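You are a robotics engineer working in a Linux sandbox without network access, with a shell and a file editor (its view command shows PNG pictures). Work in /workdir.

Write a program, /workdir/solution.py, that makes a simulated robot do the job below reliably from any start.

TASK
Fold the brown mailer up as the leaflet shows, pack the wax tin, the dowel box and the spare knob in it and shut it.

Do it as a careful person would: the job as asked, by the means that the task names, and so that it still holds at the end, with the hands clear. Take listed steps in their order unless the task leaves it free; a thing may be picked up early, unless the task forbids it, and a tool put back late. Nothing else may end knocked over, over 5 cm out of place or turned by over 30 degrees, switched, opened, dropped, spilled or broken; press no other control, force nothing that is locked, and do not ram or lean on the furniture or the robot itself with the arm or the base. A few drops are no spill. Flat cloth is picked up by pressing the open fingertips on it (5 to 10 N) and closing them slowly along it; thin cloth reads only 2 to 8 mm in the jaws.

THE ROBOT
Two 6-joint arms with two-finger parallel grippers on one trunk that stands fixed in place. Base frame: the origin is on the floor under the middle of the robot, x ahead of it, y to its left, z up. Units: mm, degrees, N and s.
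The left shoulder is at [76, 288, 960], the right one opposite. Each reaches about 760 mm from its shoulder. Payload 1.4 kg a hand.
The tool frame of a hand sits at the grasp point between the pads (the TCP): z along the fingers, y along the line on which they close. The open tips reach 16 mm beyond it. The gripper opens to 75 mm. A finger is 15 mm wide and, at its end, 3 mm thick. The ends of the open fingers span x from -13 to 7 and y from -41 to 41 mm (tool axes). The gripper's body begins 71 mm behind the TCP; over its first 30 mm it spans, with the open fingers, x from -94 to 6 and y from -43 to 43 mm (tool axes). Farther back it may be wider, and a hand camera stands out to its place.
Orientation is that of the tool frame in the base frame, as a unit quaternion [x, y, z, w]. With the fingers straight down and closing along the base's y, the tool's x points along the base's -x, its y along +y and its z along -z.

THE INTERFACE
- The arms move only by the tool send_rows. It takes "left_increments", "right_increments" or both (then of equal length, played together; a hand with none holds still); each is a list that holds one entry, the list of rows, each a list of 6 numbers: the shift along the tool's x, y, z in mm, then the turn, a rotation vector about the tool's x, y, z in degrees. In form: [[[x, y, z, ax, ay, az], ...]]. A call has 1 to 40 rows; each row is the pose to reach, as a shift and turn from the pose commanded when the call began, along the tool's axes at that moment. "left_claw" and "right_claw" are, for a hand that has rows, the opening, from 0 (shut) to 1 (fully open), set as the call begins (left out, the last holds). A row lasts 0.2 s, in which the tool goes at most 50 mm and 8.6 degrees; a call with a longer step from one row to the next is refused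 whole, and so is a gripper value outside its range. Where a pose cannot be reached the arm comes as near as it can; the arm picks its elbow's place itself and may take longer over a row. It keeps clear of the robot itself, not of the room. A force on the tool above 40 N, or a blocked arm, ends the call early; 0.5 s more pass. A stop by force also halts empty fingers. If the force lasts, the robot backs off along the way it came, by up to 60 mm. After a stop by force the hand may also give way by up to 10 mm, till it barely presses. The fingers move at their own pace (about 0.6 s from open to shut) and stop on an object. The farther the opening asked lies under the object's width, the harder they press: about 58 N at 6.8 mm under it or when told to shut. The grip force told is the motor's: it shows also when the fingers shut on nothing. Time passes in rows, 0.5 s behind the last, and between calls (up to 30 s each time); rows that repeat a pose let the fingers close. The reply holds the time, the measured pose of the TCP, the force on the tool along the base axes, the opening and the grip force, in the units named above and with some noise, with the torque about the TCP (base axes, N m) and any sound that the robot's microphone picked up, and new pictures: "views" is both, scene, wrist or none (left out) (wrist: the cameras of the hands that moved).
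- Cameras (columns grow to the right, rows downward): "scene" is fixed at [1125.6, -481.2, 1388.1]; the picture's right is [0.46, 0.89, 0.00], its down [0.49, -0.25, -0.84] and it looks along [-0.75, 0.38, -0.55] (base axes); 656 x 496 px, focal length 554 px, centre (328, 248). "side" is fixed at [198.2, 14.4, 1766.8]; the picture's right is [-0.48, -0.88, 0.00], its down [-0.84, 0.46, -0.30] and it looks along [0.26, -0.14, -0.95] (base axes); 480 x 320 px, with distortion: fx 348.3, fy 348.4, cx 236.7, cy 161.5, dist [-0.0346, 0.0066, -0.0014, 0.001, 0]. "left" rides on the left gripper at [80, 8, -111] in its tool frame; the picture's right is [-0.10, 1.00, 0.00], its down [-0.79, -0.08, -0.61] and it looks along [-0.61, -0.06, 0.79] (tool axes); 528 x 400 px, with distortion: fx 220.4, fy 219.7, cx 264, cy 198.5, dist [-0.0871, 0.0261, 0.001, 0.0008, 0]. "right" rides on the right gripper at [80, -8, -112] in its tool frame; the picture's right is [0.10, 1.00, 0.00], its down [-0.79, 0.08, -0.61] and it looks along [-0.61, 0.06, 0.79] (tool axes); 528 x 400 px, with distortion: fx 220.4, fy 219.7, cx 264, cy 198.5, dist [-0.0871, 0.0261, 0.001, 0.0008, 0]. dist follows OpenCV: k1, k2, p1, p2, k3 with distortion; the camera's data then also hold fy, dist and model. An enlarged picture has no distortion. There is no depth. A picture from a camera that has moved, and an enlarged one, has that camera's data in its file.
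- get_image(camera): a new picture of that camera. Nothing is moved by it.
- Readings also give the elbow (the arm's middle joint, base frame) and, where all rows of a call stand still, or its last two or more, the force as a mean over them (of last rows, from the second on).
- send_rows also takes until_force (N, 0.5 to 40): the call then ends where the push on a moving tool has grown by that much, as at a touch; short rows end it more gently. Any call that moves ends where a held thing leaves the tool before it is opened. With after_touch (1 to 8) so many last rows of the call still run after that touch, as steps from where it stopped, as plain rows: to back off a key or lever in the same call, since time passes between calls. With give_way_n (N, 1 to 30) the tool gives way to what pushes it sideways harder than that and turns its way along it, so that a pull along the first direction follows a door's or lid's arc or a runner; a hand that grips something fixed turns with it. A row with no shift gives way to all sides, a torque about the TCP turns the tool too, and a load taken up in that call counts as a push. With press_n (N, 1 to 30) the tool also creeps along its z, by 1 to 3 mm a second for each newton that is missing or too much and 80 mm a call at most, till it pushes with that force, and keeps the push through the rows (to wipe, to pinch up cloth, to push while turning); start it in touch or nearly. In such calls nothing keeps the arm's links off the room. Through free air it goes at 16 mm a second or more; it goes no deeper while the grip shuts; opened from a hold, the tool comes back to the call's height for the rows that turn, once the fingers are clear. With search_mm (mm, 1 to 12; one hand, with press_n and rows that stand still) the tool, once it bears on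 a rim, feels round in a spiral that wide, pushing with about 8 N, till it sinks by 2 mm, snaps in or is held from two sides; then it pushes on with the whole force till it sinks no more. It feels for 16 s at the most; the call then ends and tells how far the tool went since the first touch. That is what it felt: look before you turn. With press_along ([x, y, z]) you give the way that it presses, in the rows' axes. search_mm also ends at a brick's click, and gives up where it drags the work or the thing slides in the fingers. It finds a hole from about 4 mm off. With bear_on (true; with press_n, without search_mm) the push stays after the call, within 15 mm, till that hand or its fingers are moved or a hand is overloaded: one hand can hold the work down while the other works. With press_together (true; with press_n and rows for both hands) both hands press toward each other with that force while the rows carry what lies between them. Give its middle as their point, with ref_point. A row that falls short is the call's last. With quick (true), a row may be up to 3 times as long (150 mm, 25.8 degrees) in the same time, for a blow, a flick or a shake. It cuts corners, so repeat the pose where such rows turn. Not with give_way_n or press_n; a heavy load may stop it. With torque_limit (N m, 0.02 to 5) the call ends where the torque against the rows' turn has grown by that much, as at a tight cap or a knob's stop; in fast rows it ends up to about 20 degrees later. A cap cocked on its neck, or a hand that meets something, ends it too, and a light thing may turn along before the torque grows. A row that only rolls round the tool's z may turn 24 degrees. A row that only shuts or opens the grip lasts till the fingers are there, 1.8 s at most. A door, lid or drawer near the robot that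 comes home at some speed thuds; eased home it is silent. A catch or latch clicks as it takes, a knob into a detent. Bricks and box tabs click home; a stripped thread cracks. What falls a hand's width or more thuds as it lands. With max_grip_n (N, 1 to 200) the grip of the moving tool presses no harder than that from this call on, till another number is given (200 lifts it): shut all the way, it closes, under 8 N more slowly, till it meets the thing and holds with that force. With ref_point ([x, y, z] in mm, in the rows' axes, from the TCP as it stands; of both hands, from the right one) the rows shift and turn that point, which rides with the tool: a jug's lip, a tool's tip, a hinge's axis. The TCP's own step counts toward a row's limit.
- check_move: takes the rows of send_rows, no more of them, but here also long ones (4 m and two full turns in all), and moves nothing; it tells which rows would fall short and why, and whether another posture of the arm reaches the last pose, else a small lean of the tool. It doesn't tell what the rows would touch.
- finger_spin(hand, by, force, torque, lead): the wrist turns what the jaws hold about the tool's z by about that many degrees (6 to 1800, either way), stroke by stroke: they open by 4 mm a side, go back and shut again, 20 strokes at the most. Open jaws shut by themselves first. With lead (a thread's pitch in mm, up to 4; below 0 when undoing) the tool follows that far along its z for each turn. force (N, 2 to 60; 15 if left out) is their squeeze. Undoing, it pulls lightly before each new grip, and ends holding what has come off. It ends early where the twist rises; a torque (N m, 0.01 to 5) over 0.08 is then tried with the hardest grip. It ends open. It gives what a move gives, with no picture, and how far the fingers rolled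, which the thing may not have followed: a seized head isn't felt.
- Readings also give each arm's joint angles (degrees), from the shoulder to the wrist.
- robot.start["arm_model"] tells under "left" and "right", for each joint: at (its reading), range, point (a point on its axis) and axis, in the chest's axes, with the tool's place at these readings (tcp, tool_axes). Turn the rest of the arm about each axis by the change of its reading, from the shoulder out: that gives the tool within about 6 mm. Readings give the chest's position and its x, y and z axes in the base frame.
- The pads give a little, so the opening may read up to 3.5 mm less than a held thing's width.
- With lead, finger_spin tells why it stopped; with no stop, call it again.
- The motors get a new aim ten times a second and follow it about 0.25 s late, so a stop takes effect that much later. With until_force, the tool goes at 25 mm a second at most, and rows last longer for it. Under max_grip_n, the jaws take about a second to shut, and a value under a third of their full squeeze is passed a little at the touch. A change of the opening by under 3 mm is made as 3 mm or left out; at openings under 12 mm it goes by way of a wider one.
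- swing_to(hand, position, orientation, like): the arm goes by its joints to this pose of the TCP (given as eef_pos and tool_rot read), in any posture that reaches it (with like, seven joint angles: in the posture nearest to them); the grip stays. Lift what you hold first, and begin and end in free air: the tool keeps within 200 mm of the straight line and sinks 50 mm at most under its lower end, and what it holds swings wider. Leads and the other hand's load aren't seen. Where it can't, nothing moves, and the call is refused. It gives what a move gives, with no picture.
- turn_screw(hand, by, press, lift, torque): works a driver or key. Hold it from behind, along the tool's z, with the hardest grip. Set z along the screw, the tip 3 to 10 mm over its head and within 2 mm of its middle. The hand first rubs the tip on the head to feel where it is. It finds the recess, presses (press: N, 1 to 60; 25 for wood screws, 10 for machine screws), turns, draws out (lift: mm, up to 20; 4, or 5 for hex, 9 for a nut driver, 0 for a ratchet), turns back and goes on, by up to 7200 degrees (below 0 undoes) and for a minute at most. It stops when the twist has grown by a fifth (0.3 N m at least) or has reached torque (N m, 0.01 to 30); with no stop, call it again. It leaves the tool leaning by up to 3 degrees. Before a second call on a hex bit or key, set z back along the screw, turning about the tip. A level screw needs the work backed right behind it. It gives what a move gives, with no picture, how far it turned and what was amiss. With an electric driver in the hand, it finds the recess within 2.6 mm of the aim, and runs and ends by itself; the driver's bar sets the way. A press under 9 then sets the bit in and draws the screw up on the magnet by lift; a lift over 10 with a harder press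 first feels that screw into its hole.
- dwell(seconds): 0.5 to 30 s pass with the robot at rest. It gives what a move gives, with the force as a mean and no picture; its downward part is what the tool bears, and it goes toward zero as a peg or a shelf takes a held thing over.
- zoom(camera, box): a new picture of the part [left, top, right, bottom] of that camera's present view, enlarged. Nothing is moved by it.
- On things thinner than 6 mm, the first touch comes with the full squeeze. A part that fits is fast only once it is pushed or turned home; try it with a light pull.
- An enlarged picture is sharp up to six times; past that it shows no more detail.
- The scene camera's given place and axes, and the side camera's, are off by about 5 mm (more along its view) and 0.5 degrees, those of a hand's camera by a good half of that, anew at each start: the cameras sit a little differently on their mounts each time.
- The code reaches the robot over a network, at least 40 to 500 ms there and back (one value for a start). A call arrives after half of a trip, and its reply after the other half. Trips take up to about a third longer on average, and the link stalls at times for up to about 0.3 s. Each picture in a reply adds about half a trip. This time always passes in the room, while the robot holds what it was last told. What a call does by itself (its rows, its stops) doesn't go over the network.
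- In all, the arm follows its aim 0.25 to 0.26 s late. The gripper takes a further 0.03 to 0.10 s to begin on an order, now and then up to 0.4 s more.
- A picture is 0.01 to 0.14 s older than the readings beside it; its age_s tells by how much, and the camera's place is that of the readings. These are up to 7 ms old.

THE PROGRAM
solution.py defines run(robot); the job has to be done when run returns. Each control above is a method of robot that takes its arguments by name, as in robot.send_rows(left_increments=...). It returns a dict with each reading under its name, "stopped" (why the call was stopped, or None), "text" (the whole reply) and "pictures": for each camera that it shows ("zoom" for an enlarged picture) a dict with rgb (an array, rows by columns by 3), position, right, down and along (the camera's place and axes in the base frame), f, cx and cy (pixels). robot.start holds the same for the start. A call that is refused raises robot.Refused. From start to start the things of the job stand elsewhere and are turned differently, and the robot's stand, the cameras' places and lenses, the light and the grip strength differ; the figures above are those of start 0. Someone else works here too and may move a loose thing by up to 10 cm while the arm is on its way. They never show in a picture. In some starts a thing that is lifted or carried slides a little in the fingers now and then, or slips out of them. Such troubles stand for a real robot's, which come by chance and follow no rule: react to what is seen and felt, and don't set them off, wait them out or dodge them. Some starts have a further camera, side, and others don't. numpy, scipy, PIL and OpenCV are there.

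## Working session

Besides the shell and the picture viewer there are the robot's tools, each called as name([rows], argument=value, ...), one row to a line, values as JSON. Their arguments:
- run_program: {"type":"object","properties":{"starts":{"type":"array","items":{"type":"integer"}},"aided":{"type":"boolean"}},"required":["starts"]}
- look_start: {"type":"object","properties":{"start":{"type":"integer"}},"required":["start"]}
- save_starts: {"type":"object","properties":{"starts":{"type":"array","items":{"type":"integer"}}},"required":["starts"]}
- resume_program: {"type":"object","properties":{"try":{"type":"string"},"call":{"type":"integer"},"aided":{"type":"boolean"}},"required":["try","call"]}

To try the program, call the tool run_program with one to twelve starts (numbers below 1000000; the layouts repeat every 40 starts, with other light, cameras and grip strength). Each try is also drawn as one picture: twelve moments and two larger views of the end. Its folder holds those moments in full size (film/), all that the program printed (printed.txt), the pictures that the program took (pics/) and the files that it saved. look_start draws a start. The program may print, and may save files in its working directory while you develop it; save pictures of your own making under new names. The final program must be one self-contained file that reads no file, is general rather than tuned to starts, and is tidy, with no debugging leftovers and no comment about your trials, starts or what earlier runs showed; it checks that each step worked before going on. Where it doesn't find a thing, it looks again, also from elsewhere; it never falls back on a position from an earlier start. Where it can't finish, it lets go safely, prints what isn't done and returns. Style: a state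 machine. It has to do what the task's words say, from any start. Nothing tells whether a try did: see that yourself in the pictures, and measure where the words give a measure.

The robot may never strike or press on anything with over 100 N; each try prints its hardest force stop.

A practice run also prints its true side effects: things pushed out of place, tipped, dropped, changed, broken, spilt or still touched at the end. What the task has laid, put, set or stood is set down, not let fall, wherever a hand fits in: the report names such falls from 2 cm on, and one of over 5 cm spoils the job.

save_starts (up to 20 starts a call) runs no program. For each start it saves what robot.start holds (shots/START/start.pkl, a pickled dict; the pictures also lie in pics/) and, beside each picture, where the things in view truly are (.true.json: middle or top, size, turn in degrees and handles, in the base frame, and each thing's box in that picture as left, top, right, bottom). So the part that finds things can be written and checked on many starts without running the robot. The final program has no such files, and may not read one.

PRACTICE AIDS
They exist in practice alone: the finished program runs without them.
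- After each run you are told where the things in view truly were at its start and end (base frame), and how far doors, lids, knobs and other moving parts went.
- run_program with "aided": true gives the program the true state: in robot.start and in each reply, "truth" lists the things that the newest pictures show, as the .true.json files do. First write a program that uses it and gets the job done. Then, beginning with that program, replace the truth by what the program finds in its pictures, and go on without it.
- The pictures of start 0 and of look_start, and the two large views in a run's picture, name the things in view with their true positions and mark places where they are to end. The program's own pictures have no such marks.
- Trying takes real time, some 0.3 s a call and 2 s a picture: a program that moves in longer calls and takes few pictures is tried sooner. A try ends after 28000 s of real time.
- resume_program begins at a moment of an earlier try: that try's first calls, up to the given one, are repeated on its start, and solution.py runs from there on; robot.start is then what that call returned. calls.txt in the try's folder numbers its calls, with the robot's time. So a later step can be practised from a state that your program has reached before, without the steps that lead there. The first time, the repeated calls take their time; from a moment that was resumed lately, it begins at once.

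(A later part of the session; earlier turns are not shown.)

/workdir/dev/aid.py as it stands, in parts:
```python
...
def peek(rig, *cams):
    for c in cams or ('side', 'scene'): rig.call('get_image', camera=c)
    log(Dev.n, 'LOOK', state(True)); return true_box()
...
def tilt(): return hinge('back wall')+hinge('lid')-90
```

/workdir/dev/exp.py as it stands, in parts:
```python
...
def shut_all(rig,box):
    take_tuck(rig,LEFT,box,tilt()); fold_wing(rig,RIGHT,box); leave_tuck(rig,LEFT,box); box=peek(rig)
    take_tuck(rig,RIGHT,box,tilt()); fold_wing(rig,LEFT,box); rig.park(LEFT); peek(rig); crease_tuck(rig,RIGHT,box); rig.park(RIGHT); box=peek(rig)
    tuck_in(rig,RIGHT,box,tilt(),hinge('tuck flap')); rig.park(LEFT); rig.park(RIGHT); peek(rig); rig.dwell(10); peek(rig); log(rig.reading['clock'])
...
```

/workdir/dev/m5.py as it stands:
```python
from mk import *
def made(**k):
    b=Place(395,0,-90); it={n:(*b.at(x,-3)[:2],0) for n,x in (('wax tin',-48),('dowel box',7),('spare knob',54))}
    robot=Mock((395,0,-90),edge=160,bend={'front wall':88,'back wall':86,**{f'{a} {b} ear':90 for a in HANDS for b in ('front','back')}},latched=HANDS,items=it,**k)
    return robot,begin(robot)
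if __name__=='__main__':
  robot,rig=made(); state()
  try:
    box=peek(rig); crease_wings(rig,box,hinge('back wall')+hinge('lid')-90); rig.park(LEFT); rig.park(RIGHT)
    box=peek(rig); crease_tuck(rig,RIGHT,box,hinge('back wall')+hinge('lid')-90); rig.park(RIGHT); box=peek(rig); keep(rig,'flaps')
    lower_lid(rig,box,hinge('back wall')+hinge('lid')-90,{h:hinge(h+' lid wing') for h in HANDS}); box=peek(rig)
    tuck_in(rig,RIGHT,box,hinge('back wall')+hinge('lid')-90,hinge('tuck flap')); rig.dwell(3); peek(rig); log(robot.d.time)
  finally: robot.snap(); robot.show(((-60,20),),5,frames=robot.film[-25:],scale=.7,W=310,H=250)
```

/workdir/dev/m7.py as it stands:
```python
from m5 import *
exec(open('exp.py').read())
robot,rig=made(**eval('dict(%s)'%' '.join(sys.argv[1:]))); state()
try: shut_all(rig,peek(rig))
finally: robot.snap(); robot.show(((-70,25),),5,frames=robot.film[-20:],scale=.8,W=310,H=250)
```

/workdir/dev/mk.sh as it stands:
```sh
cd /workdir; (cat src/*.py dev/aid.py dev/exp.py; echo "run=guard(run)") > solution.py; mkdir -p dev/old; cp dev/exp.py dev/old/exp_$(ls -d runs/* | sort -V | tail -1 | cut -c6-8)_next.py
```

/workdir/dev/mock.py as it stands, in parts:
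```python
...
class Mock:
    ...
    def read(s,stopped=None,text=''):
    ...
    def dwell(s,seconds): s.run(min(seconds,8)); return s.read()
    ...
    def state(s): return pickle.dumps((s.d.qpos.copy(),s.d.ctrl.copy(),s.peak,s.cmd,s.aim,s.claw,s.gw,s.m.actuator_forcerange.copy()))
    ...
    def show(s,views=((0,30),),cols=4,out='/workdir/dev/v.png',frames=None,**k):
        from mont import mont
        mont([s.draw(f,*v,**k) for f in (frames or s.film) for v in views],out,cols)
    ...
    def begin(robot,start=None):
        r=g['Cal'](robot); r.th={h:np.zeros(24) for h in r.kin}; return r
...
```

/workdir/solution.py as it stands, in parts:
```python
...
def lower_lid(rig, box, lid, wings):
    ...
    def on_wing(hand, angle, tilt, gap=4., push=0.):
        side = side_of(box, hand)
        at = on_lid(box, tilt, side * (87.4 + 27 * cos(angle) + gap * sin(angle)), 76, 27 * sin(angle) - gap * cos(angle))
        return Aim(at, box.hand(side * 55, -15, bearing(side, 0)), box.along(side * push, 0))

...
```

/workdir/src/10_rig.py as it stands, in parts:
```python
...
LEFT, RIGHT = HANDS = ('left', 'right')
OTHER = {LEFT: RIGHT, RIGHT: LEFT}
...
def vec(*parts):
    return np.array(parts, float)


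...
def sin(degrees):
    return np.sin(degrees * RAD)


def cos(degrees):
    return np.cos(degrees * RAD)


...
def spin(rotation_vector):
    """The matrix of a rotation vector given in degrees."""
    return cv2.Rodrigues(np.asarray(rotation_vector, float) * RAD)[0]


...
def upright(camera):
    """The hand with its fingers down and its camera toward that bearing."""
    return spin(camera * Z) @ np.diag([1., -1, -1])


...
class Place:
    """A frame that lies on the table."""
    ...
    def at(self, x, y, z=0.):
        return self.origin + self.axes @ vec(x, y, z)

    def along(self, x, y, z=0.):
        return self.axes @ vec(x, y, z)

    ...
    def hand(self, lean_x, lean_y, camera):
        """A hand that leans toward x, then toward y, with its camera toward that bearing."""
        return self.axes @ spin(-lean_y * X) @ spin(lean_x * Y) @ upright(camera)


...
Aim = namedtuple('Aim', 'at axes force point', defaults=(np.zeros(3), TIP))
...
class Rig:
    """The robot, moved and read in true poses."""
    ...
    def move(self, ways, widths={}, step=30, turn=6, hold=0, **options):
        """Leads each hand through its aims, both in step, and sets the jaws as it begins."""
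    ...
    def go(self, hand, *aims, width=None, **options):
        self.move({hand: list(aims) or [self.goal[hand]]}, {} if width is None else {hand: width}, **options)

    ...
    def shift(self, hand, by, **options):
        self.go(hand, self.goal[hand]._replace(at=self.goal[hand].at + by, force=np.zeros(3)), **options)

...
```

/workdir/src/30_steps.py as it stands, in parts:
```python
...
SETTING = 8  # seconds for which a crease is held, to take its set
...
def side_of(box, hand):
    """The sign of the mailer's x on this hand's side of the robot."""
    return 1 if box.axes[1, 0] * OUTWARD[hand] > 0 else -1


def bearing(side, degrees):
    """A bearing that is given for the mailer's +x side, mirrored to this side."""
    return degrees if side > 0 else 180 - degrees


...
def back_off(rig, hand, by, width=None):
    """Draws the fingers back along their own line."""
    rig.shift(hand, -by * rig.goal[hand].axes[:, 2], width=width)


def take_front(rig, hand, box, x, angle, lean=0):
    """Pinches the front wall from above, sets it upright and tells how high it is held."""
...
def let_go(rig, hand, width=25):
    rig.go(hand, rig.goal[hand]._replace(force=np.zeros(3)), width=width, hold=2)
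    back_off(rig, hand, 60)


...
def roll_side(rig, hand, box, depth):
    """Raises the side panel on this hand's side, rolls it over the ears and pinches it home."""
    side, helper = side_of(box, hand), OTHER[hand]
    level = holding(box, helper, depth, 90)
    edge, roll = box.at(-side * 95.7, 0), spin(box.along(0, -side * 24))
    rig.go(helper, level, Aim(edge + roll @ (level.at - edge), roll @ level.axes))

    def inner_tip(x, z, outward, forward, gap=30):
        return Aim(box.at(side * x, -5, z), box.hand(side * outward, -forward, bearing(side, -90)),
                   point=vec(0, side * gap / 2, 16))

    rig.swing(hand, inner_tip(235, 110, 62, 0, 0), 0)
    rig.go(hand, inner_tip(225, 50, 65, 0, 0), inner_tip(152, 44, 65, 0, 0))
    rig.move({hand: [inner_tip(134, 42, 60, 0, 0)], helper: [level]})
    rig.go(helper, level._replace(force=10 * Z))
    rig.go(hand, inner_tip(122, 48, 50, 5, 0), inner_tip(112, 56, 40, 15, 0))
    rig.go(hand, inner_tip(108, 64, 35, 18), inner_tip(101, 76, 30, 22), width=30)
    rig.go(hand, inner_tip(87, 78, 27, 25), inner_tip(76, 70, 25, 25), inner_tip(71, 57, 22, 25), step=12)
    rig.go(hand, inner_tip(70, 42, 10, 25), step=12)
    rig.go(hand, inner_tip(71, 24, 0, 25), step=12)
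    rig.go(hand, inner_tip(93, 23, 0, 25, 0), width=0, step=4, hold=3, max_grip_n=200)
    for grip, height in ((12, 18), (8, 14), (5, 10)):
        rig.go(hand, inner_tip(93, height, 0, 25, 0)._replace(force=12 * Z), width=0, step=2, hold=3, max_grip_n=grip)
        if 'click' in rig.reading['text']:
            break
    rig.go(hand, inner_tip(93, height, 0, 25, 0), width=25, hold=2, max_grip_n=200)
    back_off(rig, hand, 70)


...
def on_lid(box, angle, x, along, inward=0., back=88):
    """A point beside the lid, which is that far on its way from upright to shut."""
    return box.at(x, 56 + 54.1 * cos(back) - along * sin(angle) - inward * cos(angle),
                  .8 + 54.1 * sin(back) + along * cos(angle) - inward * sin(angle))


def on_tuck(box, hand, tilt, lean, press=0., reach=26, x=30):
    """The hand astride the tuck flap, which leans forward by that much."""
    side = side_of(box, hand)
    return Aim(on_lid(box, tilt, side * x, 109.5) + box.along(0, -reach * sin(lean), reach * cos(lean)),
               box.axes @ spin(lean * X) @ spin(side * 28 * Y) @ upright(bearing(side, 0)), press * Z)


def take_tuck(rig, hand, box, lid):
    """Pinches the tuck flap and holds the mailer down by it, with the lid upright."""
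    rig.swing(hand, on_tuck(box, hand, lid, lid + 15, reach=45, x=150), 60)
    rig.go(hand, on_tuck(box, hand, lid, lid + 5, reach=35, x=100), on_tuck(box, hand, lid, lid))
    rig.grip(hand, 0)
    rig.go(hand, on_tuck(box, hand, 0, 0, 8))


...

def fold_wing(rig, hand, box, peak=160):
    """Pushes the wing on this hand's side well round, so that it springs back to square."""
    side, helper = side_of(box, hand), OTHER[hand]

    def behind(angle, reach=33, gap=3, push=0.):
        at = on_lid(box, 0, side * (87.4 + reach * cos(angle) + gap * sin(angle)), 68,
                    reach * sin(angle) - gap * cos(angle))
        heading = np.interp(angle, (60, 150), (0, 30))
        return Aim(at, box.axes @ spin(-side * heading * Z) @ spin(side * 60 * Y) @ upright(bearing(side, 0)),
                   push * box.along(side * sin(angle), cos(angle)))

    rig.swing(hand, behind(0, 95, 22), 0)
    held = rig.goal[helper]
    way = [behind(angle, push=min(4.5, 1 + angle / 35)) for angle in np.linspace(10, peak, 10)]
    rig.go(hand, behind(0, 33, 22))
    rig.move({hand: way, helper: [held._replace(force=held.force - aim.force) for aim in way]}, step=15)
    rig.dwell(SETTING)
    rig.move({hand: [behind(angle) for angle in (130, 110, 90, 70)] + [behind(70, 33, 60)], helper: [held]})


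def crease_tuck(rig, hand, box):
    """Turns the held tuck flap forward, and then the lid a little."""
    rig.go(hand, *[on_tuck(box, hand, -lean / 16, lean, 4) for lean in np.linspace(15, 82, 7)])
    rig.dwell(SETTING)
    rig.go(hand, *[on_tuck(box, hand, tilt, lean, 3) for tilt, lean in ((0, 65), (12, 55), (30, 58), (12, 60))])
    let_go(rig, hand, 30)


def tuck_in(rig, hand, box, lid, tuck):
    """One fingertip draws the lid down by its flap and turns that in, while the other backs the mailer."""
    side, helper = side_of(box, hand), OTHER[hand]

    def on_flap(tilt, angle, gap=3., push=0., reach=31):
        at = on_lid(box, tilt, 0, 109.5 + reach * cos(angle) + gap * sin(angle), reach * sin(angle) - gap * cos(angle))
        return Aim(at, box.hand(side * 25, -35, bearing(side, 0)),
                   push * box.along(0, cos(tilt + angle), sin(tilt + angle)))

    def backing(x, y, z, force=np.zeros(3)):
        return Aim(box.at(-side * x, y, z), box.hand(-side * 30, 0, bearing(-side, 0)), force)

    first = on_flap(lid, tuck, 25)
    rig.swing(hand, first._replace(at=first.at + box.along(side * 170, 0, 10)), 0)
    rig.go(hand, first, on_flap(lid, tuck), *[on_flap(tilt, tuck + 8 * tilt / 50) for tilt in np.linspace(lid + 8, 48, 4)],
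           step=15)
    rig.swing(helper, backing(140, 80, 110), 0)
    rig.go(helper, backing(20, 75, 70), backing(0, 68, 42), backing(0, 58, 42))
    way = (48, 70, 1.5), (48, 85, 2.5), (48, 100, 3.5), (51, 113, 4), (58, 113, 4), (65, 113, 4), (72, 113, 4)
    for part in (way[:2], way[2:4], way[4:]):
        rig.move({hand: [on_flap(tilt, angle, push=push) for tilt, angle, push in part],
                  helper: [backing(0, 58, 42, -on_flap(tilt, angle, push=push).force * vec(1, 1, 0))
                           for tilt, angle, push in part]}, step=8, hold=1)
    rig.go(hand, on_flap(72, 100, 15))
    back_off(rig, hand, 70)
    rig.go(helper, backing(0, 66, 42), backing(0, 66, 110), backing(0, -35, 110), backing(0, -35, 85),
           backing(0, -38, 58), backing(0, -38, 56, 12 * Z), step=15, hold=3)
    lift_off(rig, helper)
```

```bash
cd /workdir; sed -i 's/((0, 65), (12, 55), (30, 58), (12, 60))/((0, 65), (12, 60), (28, 64), (12, 68))/; s/gap=3., push=0., reach=31/gap=3., push=0., reach=35/' src/30_steps.py; cd dev; for f in .55 .8; do python3 m7.py fmu=$f | tail -n 17 | cut -c1-150 > /tmp/o$f & done; wait; cat /tmp/o.55 /tmp/o.8
```

```text
28 crease_tuc.go r w1 e[ 1 -3 -2] F[ 0 -1  5] 415,4,743,-89 lid=15 tf=78
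30 crease_tuc.go r w1 e[-3 -2 -9] F[-2 -1  4] 417,6,740,-88 bw=85 lid=27 tf=44
31 crease_tuc.let_go r w30 e[0 0 0] F[0 0 0] 417,6,740,-88 lid=17
32 crease_tuc.let_go r w30 e[0 0 0] F[ 3  1 -2] 417,6,740,-88 lid=14 tf=42
35 LOOK 417,6,740,-88 fw=85 bw=86 lid=13 tf=42 rfe=89 rbe=89 rlw=89 row=90 rwt=90 riw=90 lfe=89 lbe=89 llw=91 low=90 lwt=90 liw=90
37 tuck_in.go r w-0 e[1 1 2] F[ 1 -1  2] 417,6,740,-88 bw=91 lid=49
39 tuck_in.go l w-0 e[3 0 0] F[ 4 -1  0] 417,6,740,-88
40 tuck_in.move r w0 e[ 0 -1  0] F[-2  0  2] l w-0 e[2 0 0] F[2 0 0] 417,6,740,-87 lid=62
41 tuck_in.move r w-0 e[11  1  9] F[-1  0  1] l w-0 e[-18   3  -2] F[1 0 1] 399,6,740,-84 lid=58
42 tuck_in.move r w-0 e[16  4 15] F[ 0 -1  2] l w-0 e[-18   3  -2] F[1 0 0] 398,6,740,-84 lid=81
43 tuck_in.go r w-0 e[7 4 7] F[3 1 1] 396,6,741,-83 lid=86 tf=37
44 tuck_in.back_off r w-0 e[1 1 0] F[ 2  1 -1] 396,6,740,-83 lid=59
45 tuck_in.go l w-0 e[-1 -1  2] F[-1  1 17] 394,6,740,-83 fw=84 lid=89 tf=6
46 tuck_in.lift_off l w-0 e[0 0 0] F[ 0  0 -1] 394,6,740,-83 lid=62 tf=28
50 LOOK 394,6,740,-83 fw=84 bw=91 lid=56 tf=29 rfe=89 rbe=89 rlw=88 row=90 rwt=90 riw=90 lfe=89 lbe=89 llw=90 low=90 lwt=90 liw=90
53 LOOK 394,6,740,-83 fw=84 bw=91 lid=55 tf=29 rfe=89 rbe=89 rlw=88 row=90 rwt=90 riw=90 lfe=89 lbe=89 llw=90 low=90 lwt=90 liw=90
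119.30000000020559
30 crease_tuc.go r w1 e[-3 -2 -8] F[-2 -1  2] 416,6,740,-88 bw=85 lid=27 tf=44
31 crease_tuc.let_go r w30 e[0 0 0] F[0 0 0] 416,6,740,-88 lid=17
32 crease_tuc.let_go r w30 e[0 0 0] F[ 3  1 -2] 416,6,740,-88 lid=13 tf=42
35 LOOK 416,6,740,-88 fw=85 bw=86 lid=13 tf=42 rfe=89 rbe=89 rlw=88 row=90 rwt=90 riw=90 lfe=89 lbe=89 llw=91 low=90 lwt=90 liw=90
37 tuck_in.go r w-0 e[1 1 2] F[ 0 -1  2] 416,6,740,-88 bw=91 lid=48 tf=45
39 tuck_in.go l w-0 e[3 0 0] F[ 4 -1  0] 416,6,740,-88
40 tuck_in.move r w-0 e[-5  0 -3] F[-4  0  3] l w-0 e[3 0 0] F[3 0 0] 416,6,740,-88 lid=55 tf=75
41 tuck_in.move r w-0 e[-1  0  0] F[-6 -1  3] l w-0 e[3 0 1] F[5 0 0] 416,5,740,-88 tf=121
42 tuck_in.move r w-0 e[1 1 1] F[-4 -1  1] l w-0 e[3 0 1] F[5 0 1] 416,5,740,-88 lid=75 tf=123
   text  near 22 right4|beam
43 tuck_in.go r w-0 e[-2  0 -1] F[1 1 0] 408,6,740,-86 fw=82 tf=95
44 tuck_in.back_off r w0 e[0 0 0] F[ 2  1 -1] 396,4,740,-83 lid=72
45 tuck_in.go l w-0 e[-1  1  0] F[ 0  0 13] 395,4,740,-83 lid=91 tf=88
46 tuck_in.lift_off l w0 e[0 0 0] F[ 0  0 -1] 395,4,740,-83
50 LOOK 395,4,740,-83 fw=82 bw=91 lid=91 tf=88 rfe=89 rbe=89 rlw=87 row=90 rwt=90 riw=90 lfe=89 lbe=89 llw=90 low=90 lwt=90 liw=90
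53 LOOK 395,4,740,-83 fw=82 bw=91 lid=90 tf=88 rfe=89 rbe=89 rlw=87 row=90 rwt=90 riw=90 lfe=89 lbe=89 llw=90 low=90 lwt=90 liw=90
119.30000000020559
```

```bash
cd /workdir; python3 - <<'E'
s=open('src/30_steps.py').read()
s=s.replace("""@ upright(bearing(side, 0)), press * Z)


def take_tuck""","""@ upright(bearing(side, 0)),
               box.along(0, -press * sin(tilt) - shear * cos(tilt), press * cos(tilt) - shear * sin(tilt)))


def take_tuck""").replace("def on_tuck(box, hand, tilt, lean, press=0., reach=26, x=30):","def on_tuck(box, hand, tilt, lean, press=0., shear=0., reach=26, x=30):")
s=s.replace("""    rig.go(hand, *[on_tuck(box, hand, -lean / 16, lean, 4) for lean in np.linspace(15, 82, 7)])
    rig.dwell(SETTING)
    rig.go(hand, *[on_tuck(box, hand, tilt, lean, 3) for tilt, lean in ((0, 65), (12, 60), (28, 64), (12, 68))])
""","""    rig.go(hand, *[on_tuck(box, hand, -.4 * lean, lean, 8, .5 + lean / 60) for lean in np.linspace(12, 82, 7)])
    rig.dwell(SETTING)
    rig.go(hand, *[on_tuck(box, hand, *stage) for stage in (
        (-20, 70, 7, 1), (-5, 62, 6, 0), (12, 62, 5, -.5), (30, 68, 4, -1), (14, 70, 3, 0))])
""")
s=s.replace("""    rig.go(hand, on_flap(72, 100, 15))
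""","""    rig.move({hand: [on_flap(72, 100, 15)], helper: [backing(0, 60, 42)]})
""")
open('src/30_steps.py','w').write(s)
E
cd dev; for f in .3 .55; do python3 m7.py fmu=$f | tail -n 17 | cut -c1-150 > /tmp/o$f & done; wait; cat /tmp/o.3 /tmp/o.55
```

```text
31 crease_tuc.let_go r w30 e[ 0  0 -1] F[ 0  0 -1] 409,5,740,-83
32 crease_tuc.let_go r w30 e[0 0 0] F[ 3  1 -2] 409,5,740,-83
35 LOOK 409,5,740,-83 fw=90 bw=82 lid=39 tf=36 rfe=89 rbe=89 rlw=92 row=90 rwt=90 riw=90 lfe=89 lbe=89 llw=93 low=90 lwt=90 liw=90
37 tuck_in.go r w-0 e[1 0 1] F[ 1 -1  1] 409,5,740,-83 bw=87 lid=54
39 tuck_in.go l w-0 e[2 0 0] F[ 3 -1  0] 408,5,740,-83 bw=90 lid=52
40 tuck_in.move r w-0 e[ 1 -1  0] F[-1  0  1] l w-0 e[-2  0  0] F[2 0 0] 405,5,740,-82 lid=63
41 tuck_in.move r w-0 e[10  1  8] F[-1  0  1] l w-0 e[-18   2  -2] F[1 0 0] 391,3,740,-79 lid=58
42 tuck_in.move r w-0 e[17  6 17] F[ 0 -1  2] l w-0 e[-19   2  -2] F[1 0 0] 390,3,740,-79 lid=79
   text  near 22 right4|beam
43 tuck_in.move r w-0 e[5 3 5] F[2 1 0] l w0 e[ 0 -1  0] F[-2  1  0] 390,3,740,-79 lid=88
   text  near 24 right4|beam
44 tuck_in.back_off r w-0 e[1 1 0] F[ 2  1 -1] 390,3,740,-79 lid=59
45 tuck_in.go l w-0 e[-2 -2  3] F[-1  1 17] 390,3,740,-79 lid=89 tf=24
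46 tuck_in.lift_off l w0 e[0 0 0] F[ 0  0 -1] 390,3,740,-79 fw=88 lid=62 tf=27
50 LOOK 390,3,740,-79 fw=88 bw=91 lid=50 tf=28 rfe=89 rbe=89 rlw=92 row=90 rwt=90 riw=90 lfe=89 lbe=89 llw=92 low=90 lwt=90 liw=90
53 LOOK 390,3,740,-79 fw=88 bw=91 lid=50 tf=28 rfe=89 rbe=89 rlw=92 row=90 rwt=90 riw=90 lfe=89 lbe=89 llw=92 low=90 lwt=90 liw=90
119.10000000020463
   text  near 22 right4|beam
30 crease_tuc.go r w1 e[ -5  -4 -14] F[-2 -1  1] 420,6,742,-84 bw=82 lid=40 tf=37
31 crease_tuc.let_go r w30 e[ 0  0 -1] F[ 0  0 -1] 419,6,740,-84
32 crease_tuc.let_go r w30 e[0 0 0] F[ 2  1 -2] 419,6,740,-84
35 LOOK 419,6,740,-84 fw=90 bw=82 lid=39 tf=36 rfe=89 rbe=89 rlw=89 row=90 rwt=90 riw=90 lfe=89 lbe=89 llw=91 low=90 lwt=90 liw=90
37 tuck_in.go r w-0 e[0 0 1] F[ 0 -1  1] 419,6,740,-84 bw=85 lid=55
39 tuck_in.go l w-0 e[3 0 0] F[ 4 -1  0] 418,5,740,-84 bw=90 lid=52
40 tuck_in.move r w0 e[ 1 -2  0] F[-2  0  1] l w-0 e[0 0 0] F[2 0 1] 416,5,740,-83 lid=63
41 tuck_in.move r w-0 e[10  1  8] F[-1  0  1] l w-0 e[-17   2  -2] F[1 0 1] 401,4,740,-80 lid=58
42 tuck_in.move r w-0 e[17  6 16] F[ 0 -1  2] l w-0 e[-18   2  -2] F[1 0 0] 400,4,740,-80 lid=80
43 tuck_in.move r w-0 e[5 3 5] F[3 1 0] l w0 e[ 0 -1  0] F[-2  1  0] 400,4,740,-80 lid=88 llw=88
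44 tuck_in.back_off r w-0 e[1 1 0] F[ 2  1 -1] 400,4,740,-80 lid=59
45 tuck_in.go l w-0 e[ 0 -1  3] F[-2  1 18] 400,4,740,-80 lid=89 tf=24
46 tuck_in.lift_off l w0 e[0 0 0] F[ 0  0 -1] 400,4,740,-80 fw=88 lid=62 tf=27
50 LOOK 400,4,740,-80 fw=88 bw=91 lid=51 tf=29 rfe=89 rbe=89 rlw=88 row=90 rwt=90 riw=90 lfe=89 lbe=89 llw=88 low=90 lwt=90 liw=90
53 LOOK 400,4,740,-80 fw=88 bw=91 lid=50 tf=29 rfe=89 rbe=89 rlw=88 row=90 rwt=90 riw=90 lfe=89 lbe=89 llw=88 low=90 lwt=90 liw=90
119.30000000020559
```

```bash
cd /workdir/dev; cat > m10.py <<'E'
from m5 import *
exec(open('exp.py').read())
robot=Mock((400,0,-90),edge=160,bend={'front wall':88,'back wall':86,'left lid wing':92,'right lid wing':92,**{f'{a} {b} ear':90 for a in HANDS for b in ('front','back')}},latched=HANDS,items={n:(*Place(400,0,-90).at(x,-3)[:2],0) for n,x in (('wax tin',-48),('dowel box',7),('spare knob',54))})
rig=begin(robot); state(); box=peek(rig)
take_tuck(rig,RIGHT,box,tilt())
_go=Rig.go
def go(s,h,*a,**k):
    for x in a or [None]: _go(s,h,*([x] if x else []),**k)
Rig.go=go; robot.film=[]
try: crease_tuck(rig,RIGHT,box)
finally: robot.show(((-90,5),),5,frames=robot.film[:15],scale=.8,W=310,H=250)
E
python3 m10.py | cut -c1-150
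```

```text
2 LOOK 400,0,740,-89 fw=88 bw=86 rfe=90 rbe=90 rlw=92 row=90 rwt=90 riw=90 lfe=90 lbe=90 llw=92 low=90 lwt=90 liw=90
4 take_tuck.go r w60 e[0 0 0] F[-6 -3 -3] 400,0,740,-90
5 take_tuck.grip r w1 e[0 0 0] F[0 0 0] 400,0,740,-90 lid=2
6 take_tuck.go r w1 e[ 1  0 -1] F[2 1 6] 400,0,740,-90 bw=83 lid=10 tf=-2
7 crease_tuc.go r w1 e[-9 -1 -6] F[3 3 4] 401,0,753,-89 lid=32 tf=-0
8 crease_tuc.go r w1 e[-17  -2 -12] F[2 3 3] 404,-1,765,-89 lid=49 tf=4
9 crease_tuc.go r w1 e[-22  -4 -20] F[2 2 3] 410,-3,776,-88 lid=67 tf=10
10 crease_tuc.go r w1 e[-24  -6 -29] F[2 2 2] 420,-5,786,-86 lid=82 tf=20
11 crease_tuc.go r w1 e[-20  -7 -34] F[0 0 3] 431,-6,792,-86 lid=91 tf=35
12 crease_tuc.go r w1 e[-12  -6 -33] F[ 1 -1  5] 439,-5,794,-84 fw=90 tf=54
13 crease_tuc.go r w1 e[ -5  -4 -28] F[ 0 -2  6] 446,-5,796,-84 bw=87 lid=85 tf=74
15 crease_tuc.go r w1 e[-11  -5 -31] F[1 0 0] 428,-5,790,-84 bw=82 tf=49
16 crease_tuc.go r w1 e[-11  -8 -26] F[1 0 0] 410,-7,776,-84 lid=72 tf=33
17 crease_tuc.go r w1 e[ -7  -9 -20] F[2 0 0] 400,-7,760,-84 lid=60 tf=27
   text  near 9 right4|beam
18 crease_tuc.go r w1 e[ -3  -7 -14] F[ 0 -1  3] 398,-2,745,-85 lid=54 tf=25
   text  near 20 right4|beam
19 crease_tuc.go r w1 e[ -4  -4 -13] F[-2 -1  2] 402,-1,750,-84 fw=88 lid=47 tf=39
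20 crease_tuc.let_go r w30 e[-1  0 -2] F[ 0  0 -1] 400,-1,740,-84 lid=38
21 crease_tuc.let_go r w30 e[-1  0 -3] F[ 3  1 -3] 347,-41,750,-103 lid=33
```

View /workdir/dev/v.png

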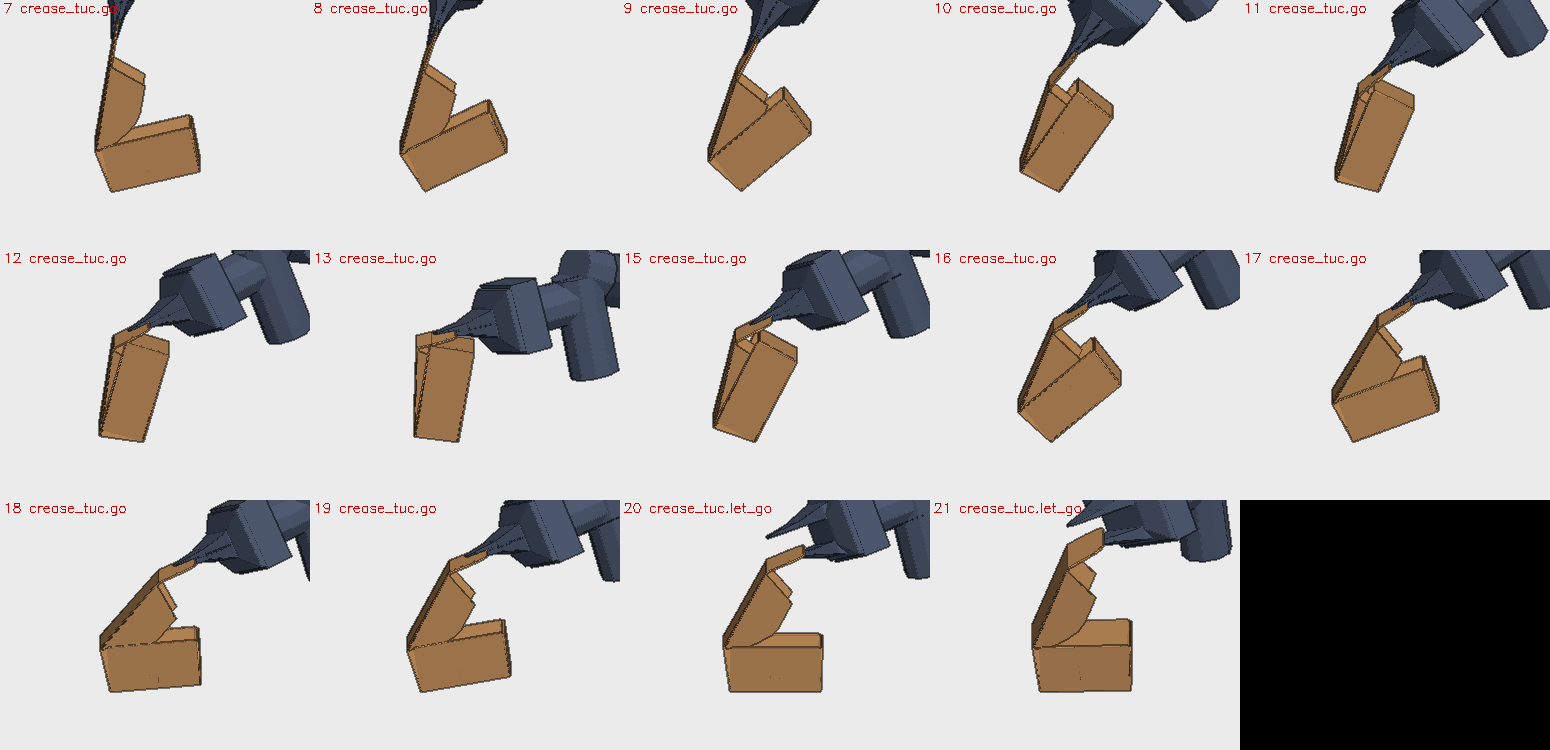

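```bash
cd /workdir; python3 - <<'E'
s=open('src/30_steps.py').read()
s=s.replace("""    rig.go(hand, *[on_tuck(box, hand, -.4 * lean, lean, 8, .5 + lean / 60) for lean in np.linspace(12, 82, 7)])
    rig.dwell(SETTING)
    rig.go(hand, *[on_tuck(box, hand, *stage) for stage in (
        (-20, 70, 7, 1), (-5, 62, 6, 0), (12, 62, 5, -.5), (30, 68, 4, -1), (14, 70, 3, 0))])
    let_go(rig, hand, 30)
""","""    helper = OTHER[hand]
    take_front(rig, helper, box, side_of(box, helper) * 62, 88, 32)
    rig.go(helper, rig.goal[helper]._replace(force=6 * Z))
    rig.go(hand, *[on_tuck(box, hand, -.5 * lean, lean, 0, .5 + lean / 60) for lean in np.linspace(12, 80, 7)])
    rig.dwell(SETTING)
    rig.go(hand, *[on_tuck(box, hand, tilt, lean) for tilt, lean in ((-25, 68), (-8, 60), (10, 60), (22, 66), (5, 68))])
    rig.go(hand, width=30, hold=2)
    rig.shift(hand, box.along(side_of(box, hand) * 110, -10, 5))
    let_go(rig, helper)
""").replace("rig.go(hand, on_tuck(box, hand, 0, 0, 8))","rig.go(hand, on_tuck(box, hand, 0, 0, 4))").replace("gap * sin(angle)), 68,","gap * sin(angle)), 76,")
open('src/30_steps.py','w').write(s)
E
sed -i 's/fold_wing(rig,LEFT,box); rig.park(LEFT); peek(rig); crease_tuck(rig,RIGHT,box); rig.park(RIGHT);/fold_wing(rig,LEFT,box); rig.park(LEFT); box=peek(rig); crease_tuck(rig,RIGHT,box); rig.park(RIGHT); rig.park(LEFT);/' dev/exp.py
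cd dev; for f in .3 .55; do python3 m7.py fmu=$f | cut -c1-150 > /tmp/o$f & done; wait; cat /tmp/o.3; tail -14 /tmp/o.55
```

```text
2 LOOK 395,0,740,-89 fw=88 bw=85 rfe=90 rbe=90 row=90 rwt=90 riw=90 lfe=90 lbe=90 low=90 lwt=90 liw=90
4 take_tuck.go l w60 e[0 0 0] F[-6  3 -3] 395,0,740,-90
5 take_tuck.grip l w1 e[1 0 0] F[0 0 0] 394,0,740,-90 lid=2
6 take_tuck.go l w1 e[1 0 0] F[ 3 -1  5] 394,0,740,-89 lid=7
8 fold_wing.go r w0 e[0 0 0] F[ 3 -1  0] 395,0,740,-89 bw=83 lid=10 tf=-3
9 fold_wing.move r w-0 e[ 1 -1  1] F[-5 -2  0] l w1 e[-6  1 -2] F[3 1 1] 393,0,740,-87 tf=-6 rlw=165
11 fold_wing.move r w0 e[0 0 0] F[-3  2  0] l w1 e[-1  4 -4] F[0 0 0] 401,4,740,-89 lid=12 rlw=97
12 leave_tuck.go l w40 e[0 0 0] F[0 0 0] 401,4,740,-89 lid=8
13 leave_tuck.go l w40 e[0 0 0] F[ 2 -1  1] 401,4,740,-89
15 LOOK 401,4,740,-89 fw=87 bw=84 lid=8 tf=-6 rfe=90 rbe=90 rlw=97 row=90 rwt=90 riw=90 lfe=90 lbe=90 low=90 lwt=90 liw=90
17 take_tuck.go r w60 e[0 0 0] F[-3 -2 -1] 401,4,740,-89
18 take_tuck.grip r w1 e[1 0 0] F[0 0 0] 401,4,740,-89 bw=85 tf=-1
19 take_tuck.go r w1 e[0 0 0] F[-2  0  2] 401,4,740,-89
21 fold_wing.go l w0 e[0 0 0] F[3 1 0] 401,3,740,-89 bw=83
22 fold_wing.move l w-0 e[1 0 1] F[-5  2  0] r w1 e[-6 -1 -2] F[ 3 -1  2] 400,5,740,-91 lid=12 tf=-6 llw=166
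24 fold_wing.move l w0 e[0 0 0] F[-3 -2  0] r w1 e[-1 -4 -3] F[0 0 1] 403,0,740,-89 tf=-5 llw=98
27 LOOK 402,0,740,-89 fw=86 bw=83 lid=11 tf=-4 rfe=89 rbe=89 rlw=96 row=90 rwt=90 riw=90 lfe=89 lbe=89 llw=97 low=90 lwt=90 liw=90
28 crease_tuc.take_front l w55 e[0 0 0] F[-2  2  0] 402,0,740,-89
29 crease_tuc.take_front l w55 e[0 0 0] F[-1  2  1] 402,0,740,-89
30 crease_tuc.take_front l w1 e[0 0 0] F[0 0 0] 402,0,740,-89 fw=88
31 crease_tuc.take_front l w1 e[0 0 1] F[-1  1 13] 403,0,740,-89 fw=90
32 crease_tuc.go l w1 e[0 0 0] F[ 0 -1  5] 403,0,740,-89 lid=9
   text  near 3 leftrail|rightbody
33 crease_tuc.go r w1 e[1 2 5] F[-1 -1  5] 403,1,740,-89 bw=81 lid=-25 tf=115
   text  touch left_lid_wing|leftbody near 2 leftrail|rightbody
35 crease_tuc.go r w1 e[-1  2 -1] F[-2  0  1] 397,2,740,-90 bw=86 lid=10 tf=62
   text  near 21 leftbody|rightrail
36 crease_tuc.go r w30 e[0 0 0] F[0 0 0] 397,3,740,-89 lid=8
37 crease_tuc.shift r w30 e[0 0 0] F[ 1  3 -2] 397,4,740,-89
38 crease_tuc.let_go l w25 e[0 0 0] F[0 0 0] 397,4,740,-89 fw=88
39 crease_tuc.let_go l w25 e[0 0 0] F[ 0 -1 -1] 397,4,740,-89 llw=96
43 LOOK 397,4,740,-89 fw=88 bw=85 lid=7 tf=62 rfe=89 rbe=89 rlw=95 row=90 rwt=90 riw=90 lfe=89 lbe=89 llw=96 low=90 lwt=90 liw=90
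45 tuck_in.go r w-0 e[1 1 2] F[ 0 -1  2] 397,4,740,-89 bw=91 lid=47 tf=71
47 tuck_in.go l w-0 e[3 0 0] F[ 4 -1  0] 397,4,740,-89
48 tuck_in.move r w-0 e[-1  0  0] F[-3  0  2] l w-0 e[3 0 1] F[3 0 0] 396,4,740,-89 lid=49 tf=86
49 tuck_in.move r w-0 e[3 1 3] F[-4  0  3] l w-0 e[ 2 -1  1] F[5 0 1] 396,4,740,-89 lid=46 tf=121
   text  touch leftbody|lid rightrail|tuck_flap
50 tuck_in.move r w-0 e[12  1 11] F[-1 -1  2] l w-0 e[-7  0  0] F[3 0 2] 389,2,740,-85 lid=34 tf=95
   text  near 14 right4|beam
51 tuck_in.move r w-0 e[0 0 0] F[ 2  1 -1] l w0 e[ 0 -1  0] F[-2  1  0] 388,3,740,-85 fw=85 lid=30 tf=72
   text  near 16 right4|beam
52 tuck_in.back_off r w0 e[0 0 0] F[ 2  1 -1] 388,3,740,-85
53 tuck_in.go l w-0 e[ 45 -11  12] F[ 7  0 11] 356,3,740,-79 lid=45 tf=67
54 tuck_in.lift_off l w0 e[0 0 0] F[ 0  0 -1] 319,6,740,-78 bw=88 lid=27
58 LOOK 319,6,740,-78 fw=85 bw=88 lid=27 tf=67 rfe=89 rbe=89 rlw=95 row=90 rwt=90 riw=90 lfe=89 lbe=89 llw=95 low=90 lwt=90 liw=90
61 LOOK 319,6,740,-78 fw=85 bw=88 lid=27 tf=67 rfe=89 rbe=89 rlw=95 row=90 rwt=90 riw=90 lfe=89 lbe=89 llw=95 low=90 lwt=90 liw=90
134.50000000027816
47 tuck_in.go l w-0 e[3 0 0] F[ 3 -1  0] 397,4,740,-89
48 tuck_in.move r w-0 e[-1  0  0] F[-3  0  2] l w-0 e[3 0 1] F[3 0 0] 397,4,740,-89 lid=46 tf=90
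49 tuck_in.move r w-0 e[3 1 3] F[-5 -1  3] l w-0 e[2 0 1] F[5 0 1] 397,4,740,-89 tf=123
   text  near 23 right4|beam
50 tuck_in.move r w-0 e[5 2 5] F[-3 -1  2] l w-0 e[2 0 1] F[5 0 1] 396,4,740,-89 lid=65 tf=126
   text  near 11 right4|beam
51 tuck_in.move r w-0 e[1 1 1] F[ 2  1 -1] l w0 e[0 0 0] F[-2  1  0] 396,4,740,-89 fw=82 tf=94
   text  touch leftbody|lid near 16 right4|beam
52 tuck_in.back_off r w0 e[0 0 0] F[ 2  1 -1] 396,4,740,-89 lid=37 tf=73
53 tuck_in.go l w0 e[ 5 -3  3] F[-1  1 16] 395,4,740,-88 fw=91 lid=88 tf=56
54 tuck_in.lift_off l w0 e[0 0 0] F[ 0  0 -1] 395,4,740,-88 fw=88 lid=55 tf=58
58 LOOK 395,4,740,-88 fw=88 bw=91 lid=55 tf=58 rfe=89 rbe=89 rlw=95 row=90 rwt=90 riw=90 lfe=89 lbe=89 llw=94 low=90 lwt=90 liw=90
61 LOOK 395,4,740,-88 fw=88 bw=91 lid=55 tf=59 rfe=89 rbe=89 rlw=94 row=90 rwt=90 riw=90 lfe=89 lbe=89 llw=94 low=90 lwt=90 liw=90
134.50000000027816
```

```bash
cd /workdir; python3 - <<'E'
s=open('src/30_steps.py').read()
s=s.replace("reach=26, x=30):","reach=26, x=45):").replace("spin(side * 28 * Y)","spin(side * 34 * Y)").replace("((-25, 68), (-8, 60), (10, 60), (22, 66), (5, 68))","((-25, 70), (-8, 64), (10, 64), (2, 66))").replace("peak=160","peak=156")
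i=s.index("    def on_flap"); j=s.index("    def backing")
s=s[:i]+'''    def on_flap(tilt, angle, gap=3., drag=0., reach=31):
        at = on_lid(box, tilt, 0, 109.5 + reach * cos(angle) + gap * sin(angle), reach * sin(angle) - gap * cos(angle))
        push = max(0, angle - tuck + 8) / 18 * (gap < 5)
        return Aim(at, box.hand(side * 30, -25, bearing(side, 0)),
                   box.axes @ spin((tilt + angle) * X) @ vec(0, push, -drag))

'''+s[j:]
i=s.index("    way = (48, 70"); j=s.index("    rig.move({hand: [on_flap(72")
s=s[:i]+'''    way = [on_flap(tilt, angle, drag=drag) for tilt, angle, drag in (
        (48, 78, 0), (48, 88, .2), (49, 98, .5), (52, 108, 1), (59, 108, 1.3), (66, 108, 1.3), (74, 108, 1.3))]
    for part in (way[:2], way[2:4], way[4:]):
        rig.move({hand: part, helper: [backing(0, 58, 42, -aim.force * vec(1, 1, 0)) for aim in part]}, step=8, hold=1)
'''+s[j:]
s=s.replace("on_flap(72, 100, 15)","on_flap(74, 108, 25)").replace("box.hand(-side * 30, 0, bearing(-side, 0))","box.hand(-side * 30, 5, bearing(-side, 0))")
open('src/30_steps.py','w').write(s)
E
cd dev; for f in .35 .55; do python3 m7.py fmu=$f | cut -c1-150 > /tmp/o$f & done; wait; grep -v "take_\|leave" /tmp/o.35; tail -14 /tmp/o.55
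```

```text
2 LOOK 395,0,740,-89 fw=88 bw=85 rfe=90 rbe=90 row=90 rwt=90 riw=90 lfe=90 lbe=90 low=90 lwt=90 liw=90
8 fold_wing.go r w0 e[0 0 0] F[ 3 -1  0] 394,1,740,-89 lid=9 tf=-3
9 fold_wing.move r w-0 e[ 2 -1  0] F[-5 -2  0] l w2 e[-7  2 -3] F[3 1 2] 395,0,740,-86 lid=11 tf=-7 rlw=157
11 fold_wing.move r w0 e[0 0 0] F[-3  2  0] l w1 e[-2  5 -4] F[0 0 1] 398,5,740,-89 bw=83 rlw=92
15 LOOK 398,5,740,-89 fw=87 bw=83 lid=8 tf=-5 rfe=90 rbe=90 rlw=92 row=90 rwt=90 riw=90 lfe=90 lbe=90 low=90 lwt=90 liw=90
21 fold_wing.go l w0 e[0 0 0] F[3 1 0] 398,4,740,-89 bw=83
22 fold_wing.move l w-0 e[2 1 0] F[-4  2  0] r w2 e[-7 -2 -2] F[ 3 -1  2] 399,6,740,-92 lid=12 tf=-7 llw=159
24 fold_wing.move l w0 e[0 0 0] F[-3 -2  0] r w1 e[-2 -5 -4] F[0 0 1] 400,0,740,-89 tf=-5 llw=93
27 LOOK 400,0,740,-89 fw=86 bw=83 lid=11 tf=-5 rfe=89 rbe=89 rlw=91 row=90 rwt=90 riw=90 lfe=89 lbe=89 llw=93 low=90 lwt=90 liw=90
32 crease_tuc.go l w1 e[-1  0  0] F[-1 -1  5] 400,0,740,-89
33 crease_tuc.go r w1 e[1 1 5] F[-1  0  2] 400,1,740,-89 bw=81 lid=-25 tf=115
35 crease_tuc.go r w1 e[-2  2 -2] F[-2  0  1] 397,2,740,-89 bw=86 lid=9 tf=61
36 crease_tuc.go r w30 e[0 0 0] F[0 0 0] 396,4,740,-89
37 crease_tuc.shift r w30 e[0 0 0] F[ 2  3 -2] 395,4,740,-89 lid=7
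38 crease_tuc.let_go l w25 e[0 0 0] F[0 0 0] 395,4,740,-89 fw=88
39 crease_tuc.let_go l w25 e[0 0 0] F[ 0 -1 -1] 395,4,740,-89
43 LOOK 395,4,740,-89 fw=88 bw=85 lid=7 tf=60 rfe=89 rbe=89 rlw=91 row=90 rwt=90 riw=90 lfe=89 lbe=89 llw=92 low=90 lwt=90 liw=90
45 tuck_in.go r w0 e[0 0 1] F[ 0 -1  2] 395,4,740,-89 bw=91 lid=48 tf=70
47 tuck_in.go l w-0 e[2 0 0] F[ 4 -1  0] 395,4,740,-89
48 tuck_in.move r w-0 e[-4  0 -2] F[-3  0  3] l w-0 e[2 0 0] F[2 0 0] 395,4,740,-89 lid=51 tf=86
49 tuck_in.move r w-0 e[-6 -1 -3] F[-5  0  3] l w-0 e[2 0 0] F[3 0 0] 395,4,740,-89 lid=57 tf=106
50 tuck_in.move r w-0 e[-4 -1 -2] F[-4  0  2] l w-0 e[2 0 0] F[4 0 1] 395,4,740,-89 fw=86 lid=78
51 tuck_in.move r w-0 e[4 1 3] F[3 1 0] l w0 e[0 0 0] F[-3  1  0] 389,2,740,-92 fw=81 tf=94
52 tuck_in.back_off r w0 e[0 0 0] F[ 1  2 -1] 388,2,740,-91
   text  near 22 leftbody|rightbody
53 tuck_in.go l w0 e[-1  3 -1] F[ 4 -1 11] 388,2,740,-91 lid=91 tf=88
   text  near 20 leftbody|rightrail
54 tuck_in.lift_off l w0 e[0 0 0] F[ 0  0 -1] 388,2,740,-91
58 LOOK 388,2,740,-91 fw=82 bw=91 lid=91 tf=88 rfe=89 rbe=89 rlw=90 row=90 rwt=90 riw=90 lfe=89 lbe=89 llw=91 low=90 lwt=90 liw=90
61 LOOK 388,2,740,-91 fw=82 bw=91 lid=90 tf=88 rfe=89 rbe=89 rlw=90 row=90 rwt=90 riw=90 lfe=89 lbe=89 llw=91 low=90 lwt=90 liw=90
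132.90000000027052
45 tuck_in.go r w-0 e[0 0 0] F[ 0 -1  2] 398,4,740,-89 bw=91 lid=46 tf=74
47 tuck_in.go l w-0 e[3 0 0] F[ 4 -1  0] 399,4,740,-89
48 tuck_in.move r w-0 e[-3  0 -1] F[-3  0  2] l w-0 e[3 0 0] F[2 0 0] 399,4,740,-89 lid=48 tf=89
49 tuck_in.move r w-0 e[-4 -1 -2] F[-4  0  3] l w-0 e[2 0 0] F[3 0 0] 399,4,740,-89 lid=54 tf=108
50 tuck_in.move r w-0 e[-2 -1 -2] F[-3  0  2] l w-0 e[2 0 0] F[4 0 1] 398,4,740,-89 lid=75
51 tuck_in.move r w-0 e[4 1 3] F[3 1 0] l w0 e[0 0 0] F[-3  1  0] 392,2,740,-92 fw=81 tf=94
52 tuck_in.back_off r w0 e[0 0 0] F[ 1  2 -1] 391,2,740,-92
   text  near 22 leftbody|rightbody
53 tuck_in.go l w0 e[ 0  2 -1] F[ 0  0 12] 391,2,740,-92 lid=91 tf=88
   text  near 20 leftbody|rightrail
54 tuck_in.lift_off l w-0 e[0 0 0] F[ 0  0 -1] 391,2,740,-92
58 LOOK 391,2,740,-92 fw=82 bw=91 lid=91 tf=88 rfe=89 rbe=89 rlw=90 row=90 rwt=90 riw=90 lfe=89 lbe=89 llw=91 low=90 lwt=90 liw=90
61 LOOK 391,2,740,-92 fw=82 bw=91 lid=90 tf=88 rfe=89 rbe=89 rlw=90 row=90 rwt=90 riw=90 lfe=89 lbe=89 llw=91 low=90 lwt=90 liw=90
132.90000000027052
```

```bash
cd /workdir; python3 - <<'E'
s=open('src/30_steps.py').read()
s=s.replace("""    back_off(rig, hand, 70)
    rig.go(helper, backing(0, 66, 42)""","""    rig.shift(hand, box.along(side * 130, -10, 70))
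    rig.go(helper, backing(0, 66, 42)""")
open('src/30_steps.py','w').write(s)
E
sh dev/mk.sh
```

```text
(no output)
```

resume_program(try="051_start9", call=349, aided=true)

```text
start 9: the program ran to its end; ended at 728 s after 129 calls; force stops 0; side effects: none; picture: runs/052_start9/film.png
truly, at the start (base frame, mm): brown mailer middle [321.0, 111.0, 741.0], turned -61.0 degrees; wax tin middle [451.0, 451.0, 750.0], turned 166.0 degrees; brown mailer inside top [325.0, 113.0, 742.0], turned -61.0 degrees; dowel box middle [268.0, -310.0, 750.0], turned -151.0 degrees; spare knob middle [451.0, -114.0, 751.0], turned 59.0 degrees; brown mailer left back ear middle [336.0, 254.0, 741.0], turned to 0.0 degrees (shut 90.0, open 0.0); brown mailer back wall middle [394.0, 151.0, 741.0], turned to -0.0 degrees (shut 90.0, open 0.0); brown mailer left outer wall middle [263.0, 219.0, 741.0], turned to -0.0 degrees (shut 90.0, open 0.0); brown mailer left wall top middle [249.0, 245.0, 741.0], turned to 0.0 degrees (shut 90.0, open 0.0); brown mailer left lid wing middle [416.0, 285.0, 741.0], turned to 0.0 degrees (shut 90.0, open 0.0); brown mailer right front ear middle [306.0, -31.0, 741.0], turned to -0.0 degrees (shut 90.0, open 0.0); brown mailer left inner wall middle [235.0, 270.0, 741.0], turned to 0.0 degrees (shut 90.0, open 0.0); brown mailer lid middle [466.0, 190.0, 741.0], turned to -0.0 degrees (shut 90.0, open 0.0); brown mailer right inner wall middle [408.0, -48.0, 741.0], turned to 0.0 degrees (shut 90.0, open 0.0); brown mailer left front ear middle [193.0, 176.0, 741.0], turned to -0.0 degrees (shut 90.0, open 0.0); brown mailer right wall top middle [394.0, -23.0, 741.0], turned to 0.0 degrees (shut 90.0, open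 0.0)
truly, at the end (base frame, mm): brown mailer middle [300.0, 9.0, 741.0], turned -85.0 degrees; wax tin middle [318.0, 44.0, 752.0], turned 170.0 degrees; brown mailer inside top [304.0, 9.0, 742.0], turned -85.0 degrees; dowel box middle [307.0, -47.0, 752.0], turned 178.0 degrees; brown mailer left lid wing middle [305.0, 93.0, 838.0], turned to 102.5 degrees (shut 90.0, open 0.0); brown mailer left wall top middle [292.0, 102.0, 795.0], turned to 86.6 degrees (shut 90.0, open 0.0); brown mailer left outer wall middle [291.0, 105.0, 768.0], turned to 89.5 degrees (shut 90.0, open 0.0); brown mailer right lid wing middle [319.0, -73.0, 838.0], turned to 102.5 degrees (shut 90.0, open 0.0); brown mailer right wall top middle [308.0, -85.0, 795.0], turned to 86.6 degrees (shut 90.0, open 0.0); brown mailer right outer wall middle [308.0, -87.0, 768.0], turned to 89.5 degrees (shut 90.0, open 0.0); brown mailer right inner wall middle [308.0, -82.0, 769.0], turned to 92.7 degrees (shut 90.0, open 0.0)
truly, parts that move: brown mailer left back ear turns from 90 (shut) to 0 (open) degrees: 0 at the start, 0 to 89.6 on the way, 89.5 at the end; brown mailer back wall turns from 90 (shut) to 0 (open) degrees: -0 at the start, -0 to 91.4 on the way, 91.4 at the end; brown mailer left outer wall turns from 90 (shut) to 0 (open) degrees: -0 at the start, -0 to 89.5 on the way, 89.5 at the end; brown mailer left wall top turns from 90 (shut) to 0 (open) degrees: 0 at the start, 0 to 87.7 on the way, 86.6 at the end; brown mailer left lid wing turns from 90 (shut) to 0 (open) degrees: 0 at the start, 0 to 172 on the way, 102.5 at the end; brown mailer right front ear turns from 90 (shut) to 0 (open) degrees: -0 at the start, -0 to 89.5 on the way, 89.5 at the end; brown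 mailer left inner wall turns from 90 (shut) to 0 (open) degrees: 0 at the start, 0 to 92.7 on the way, 92.6 at the end; brown mailer lid turns from 90 (shut) to 0 (open) degrees: -0 at the start, -28.2 to 44.8 on the way, 24.3 at the end
```

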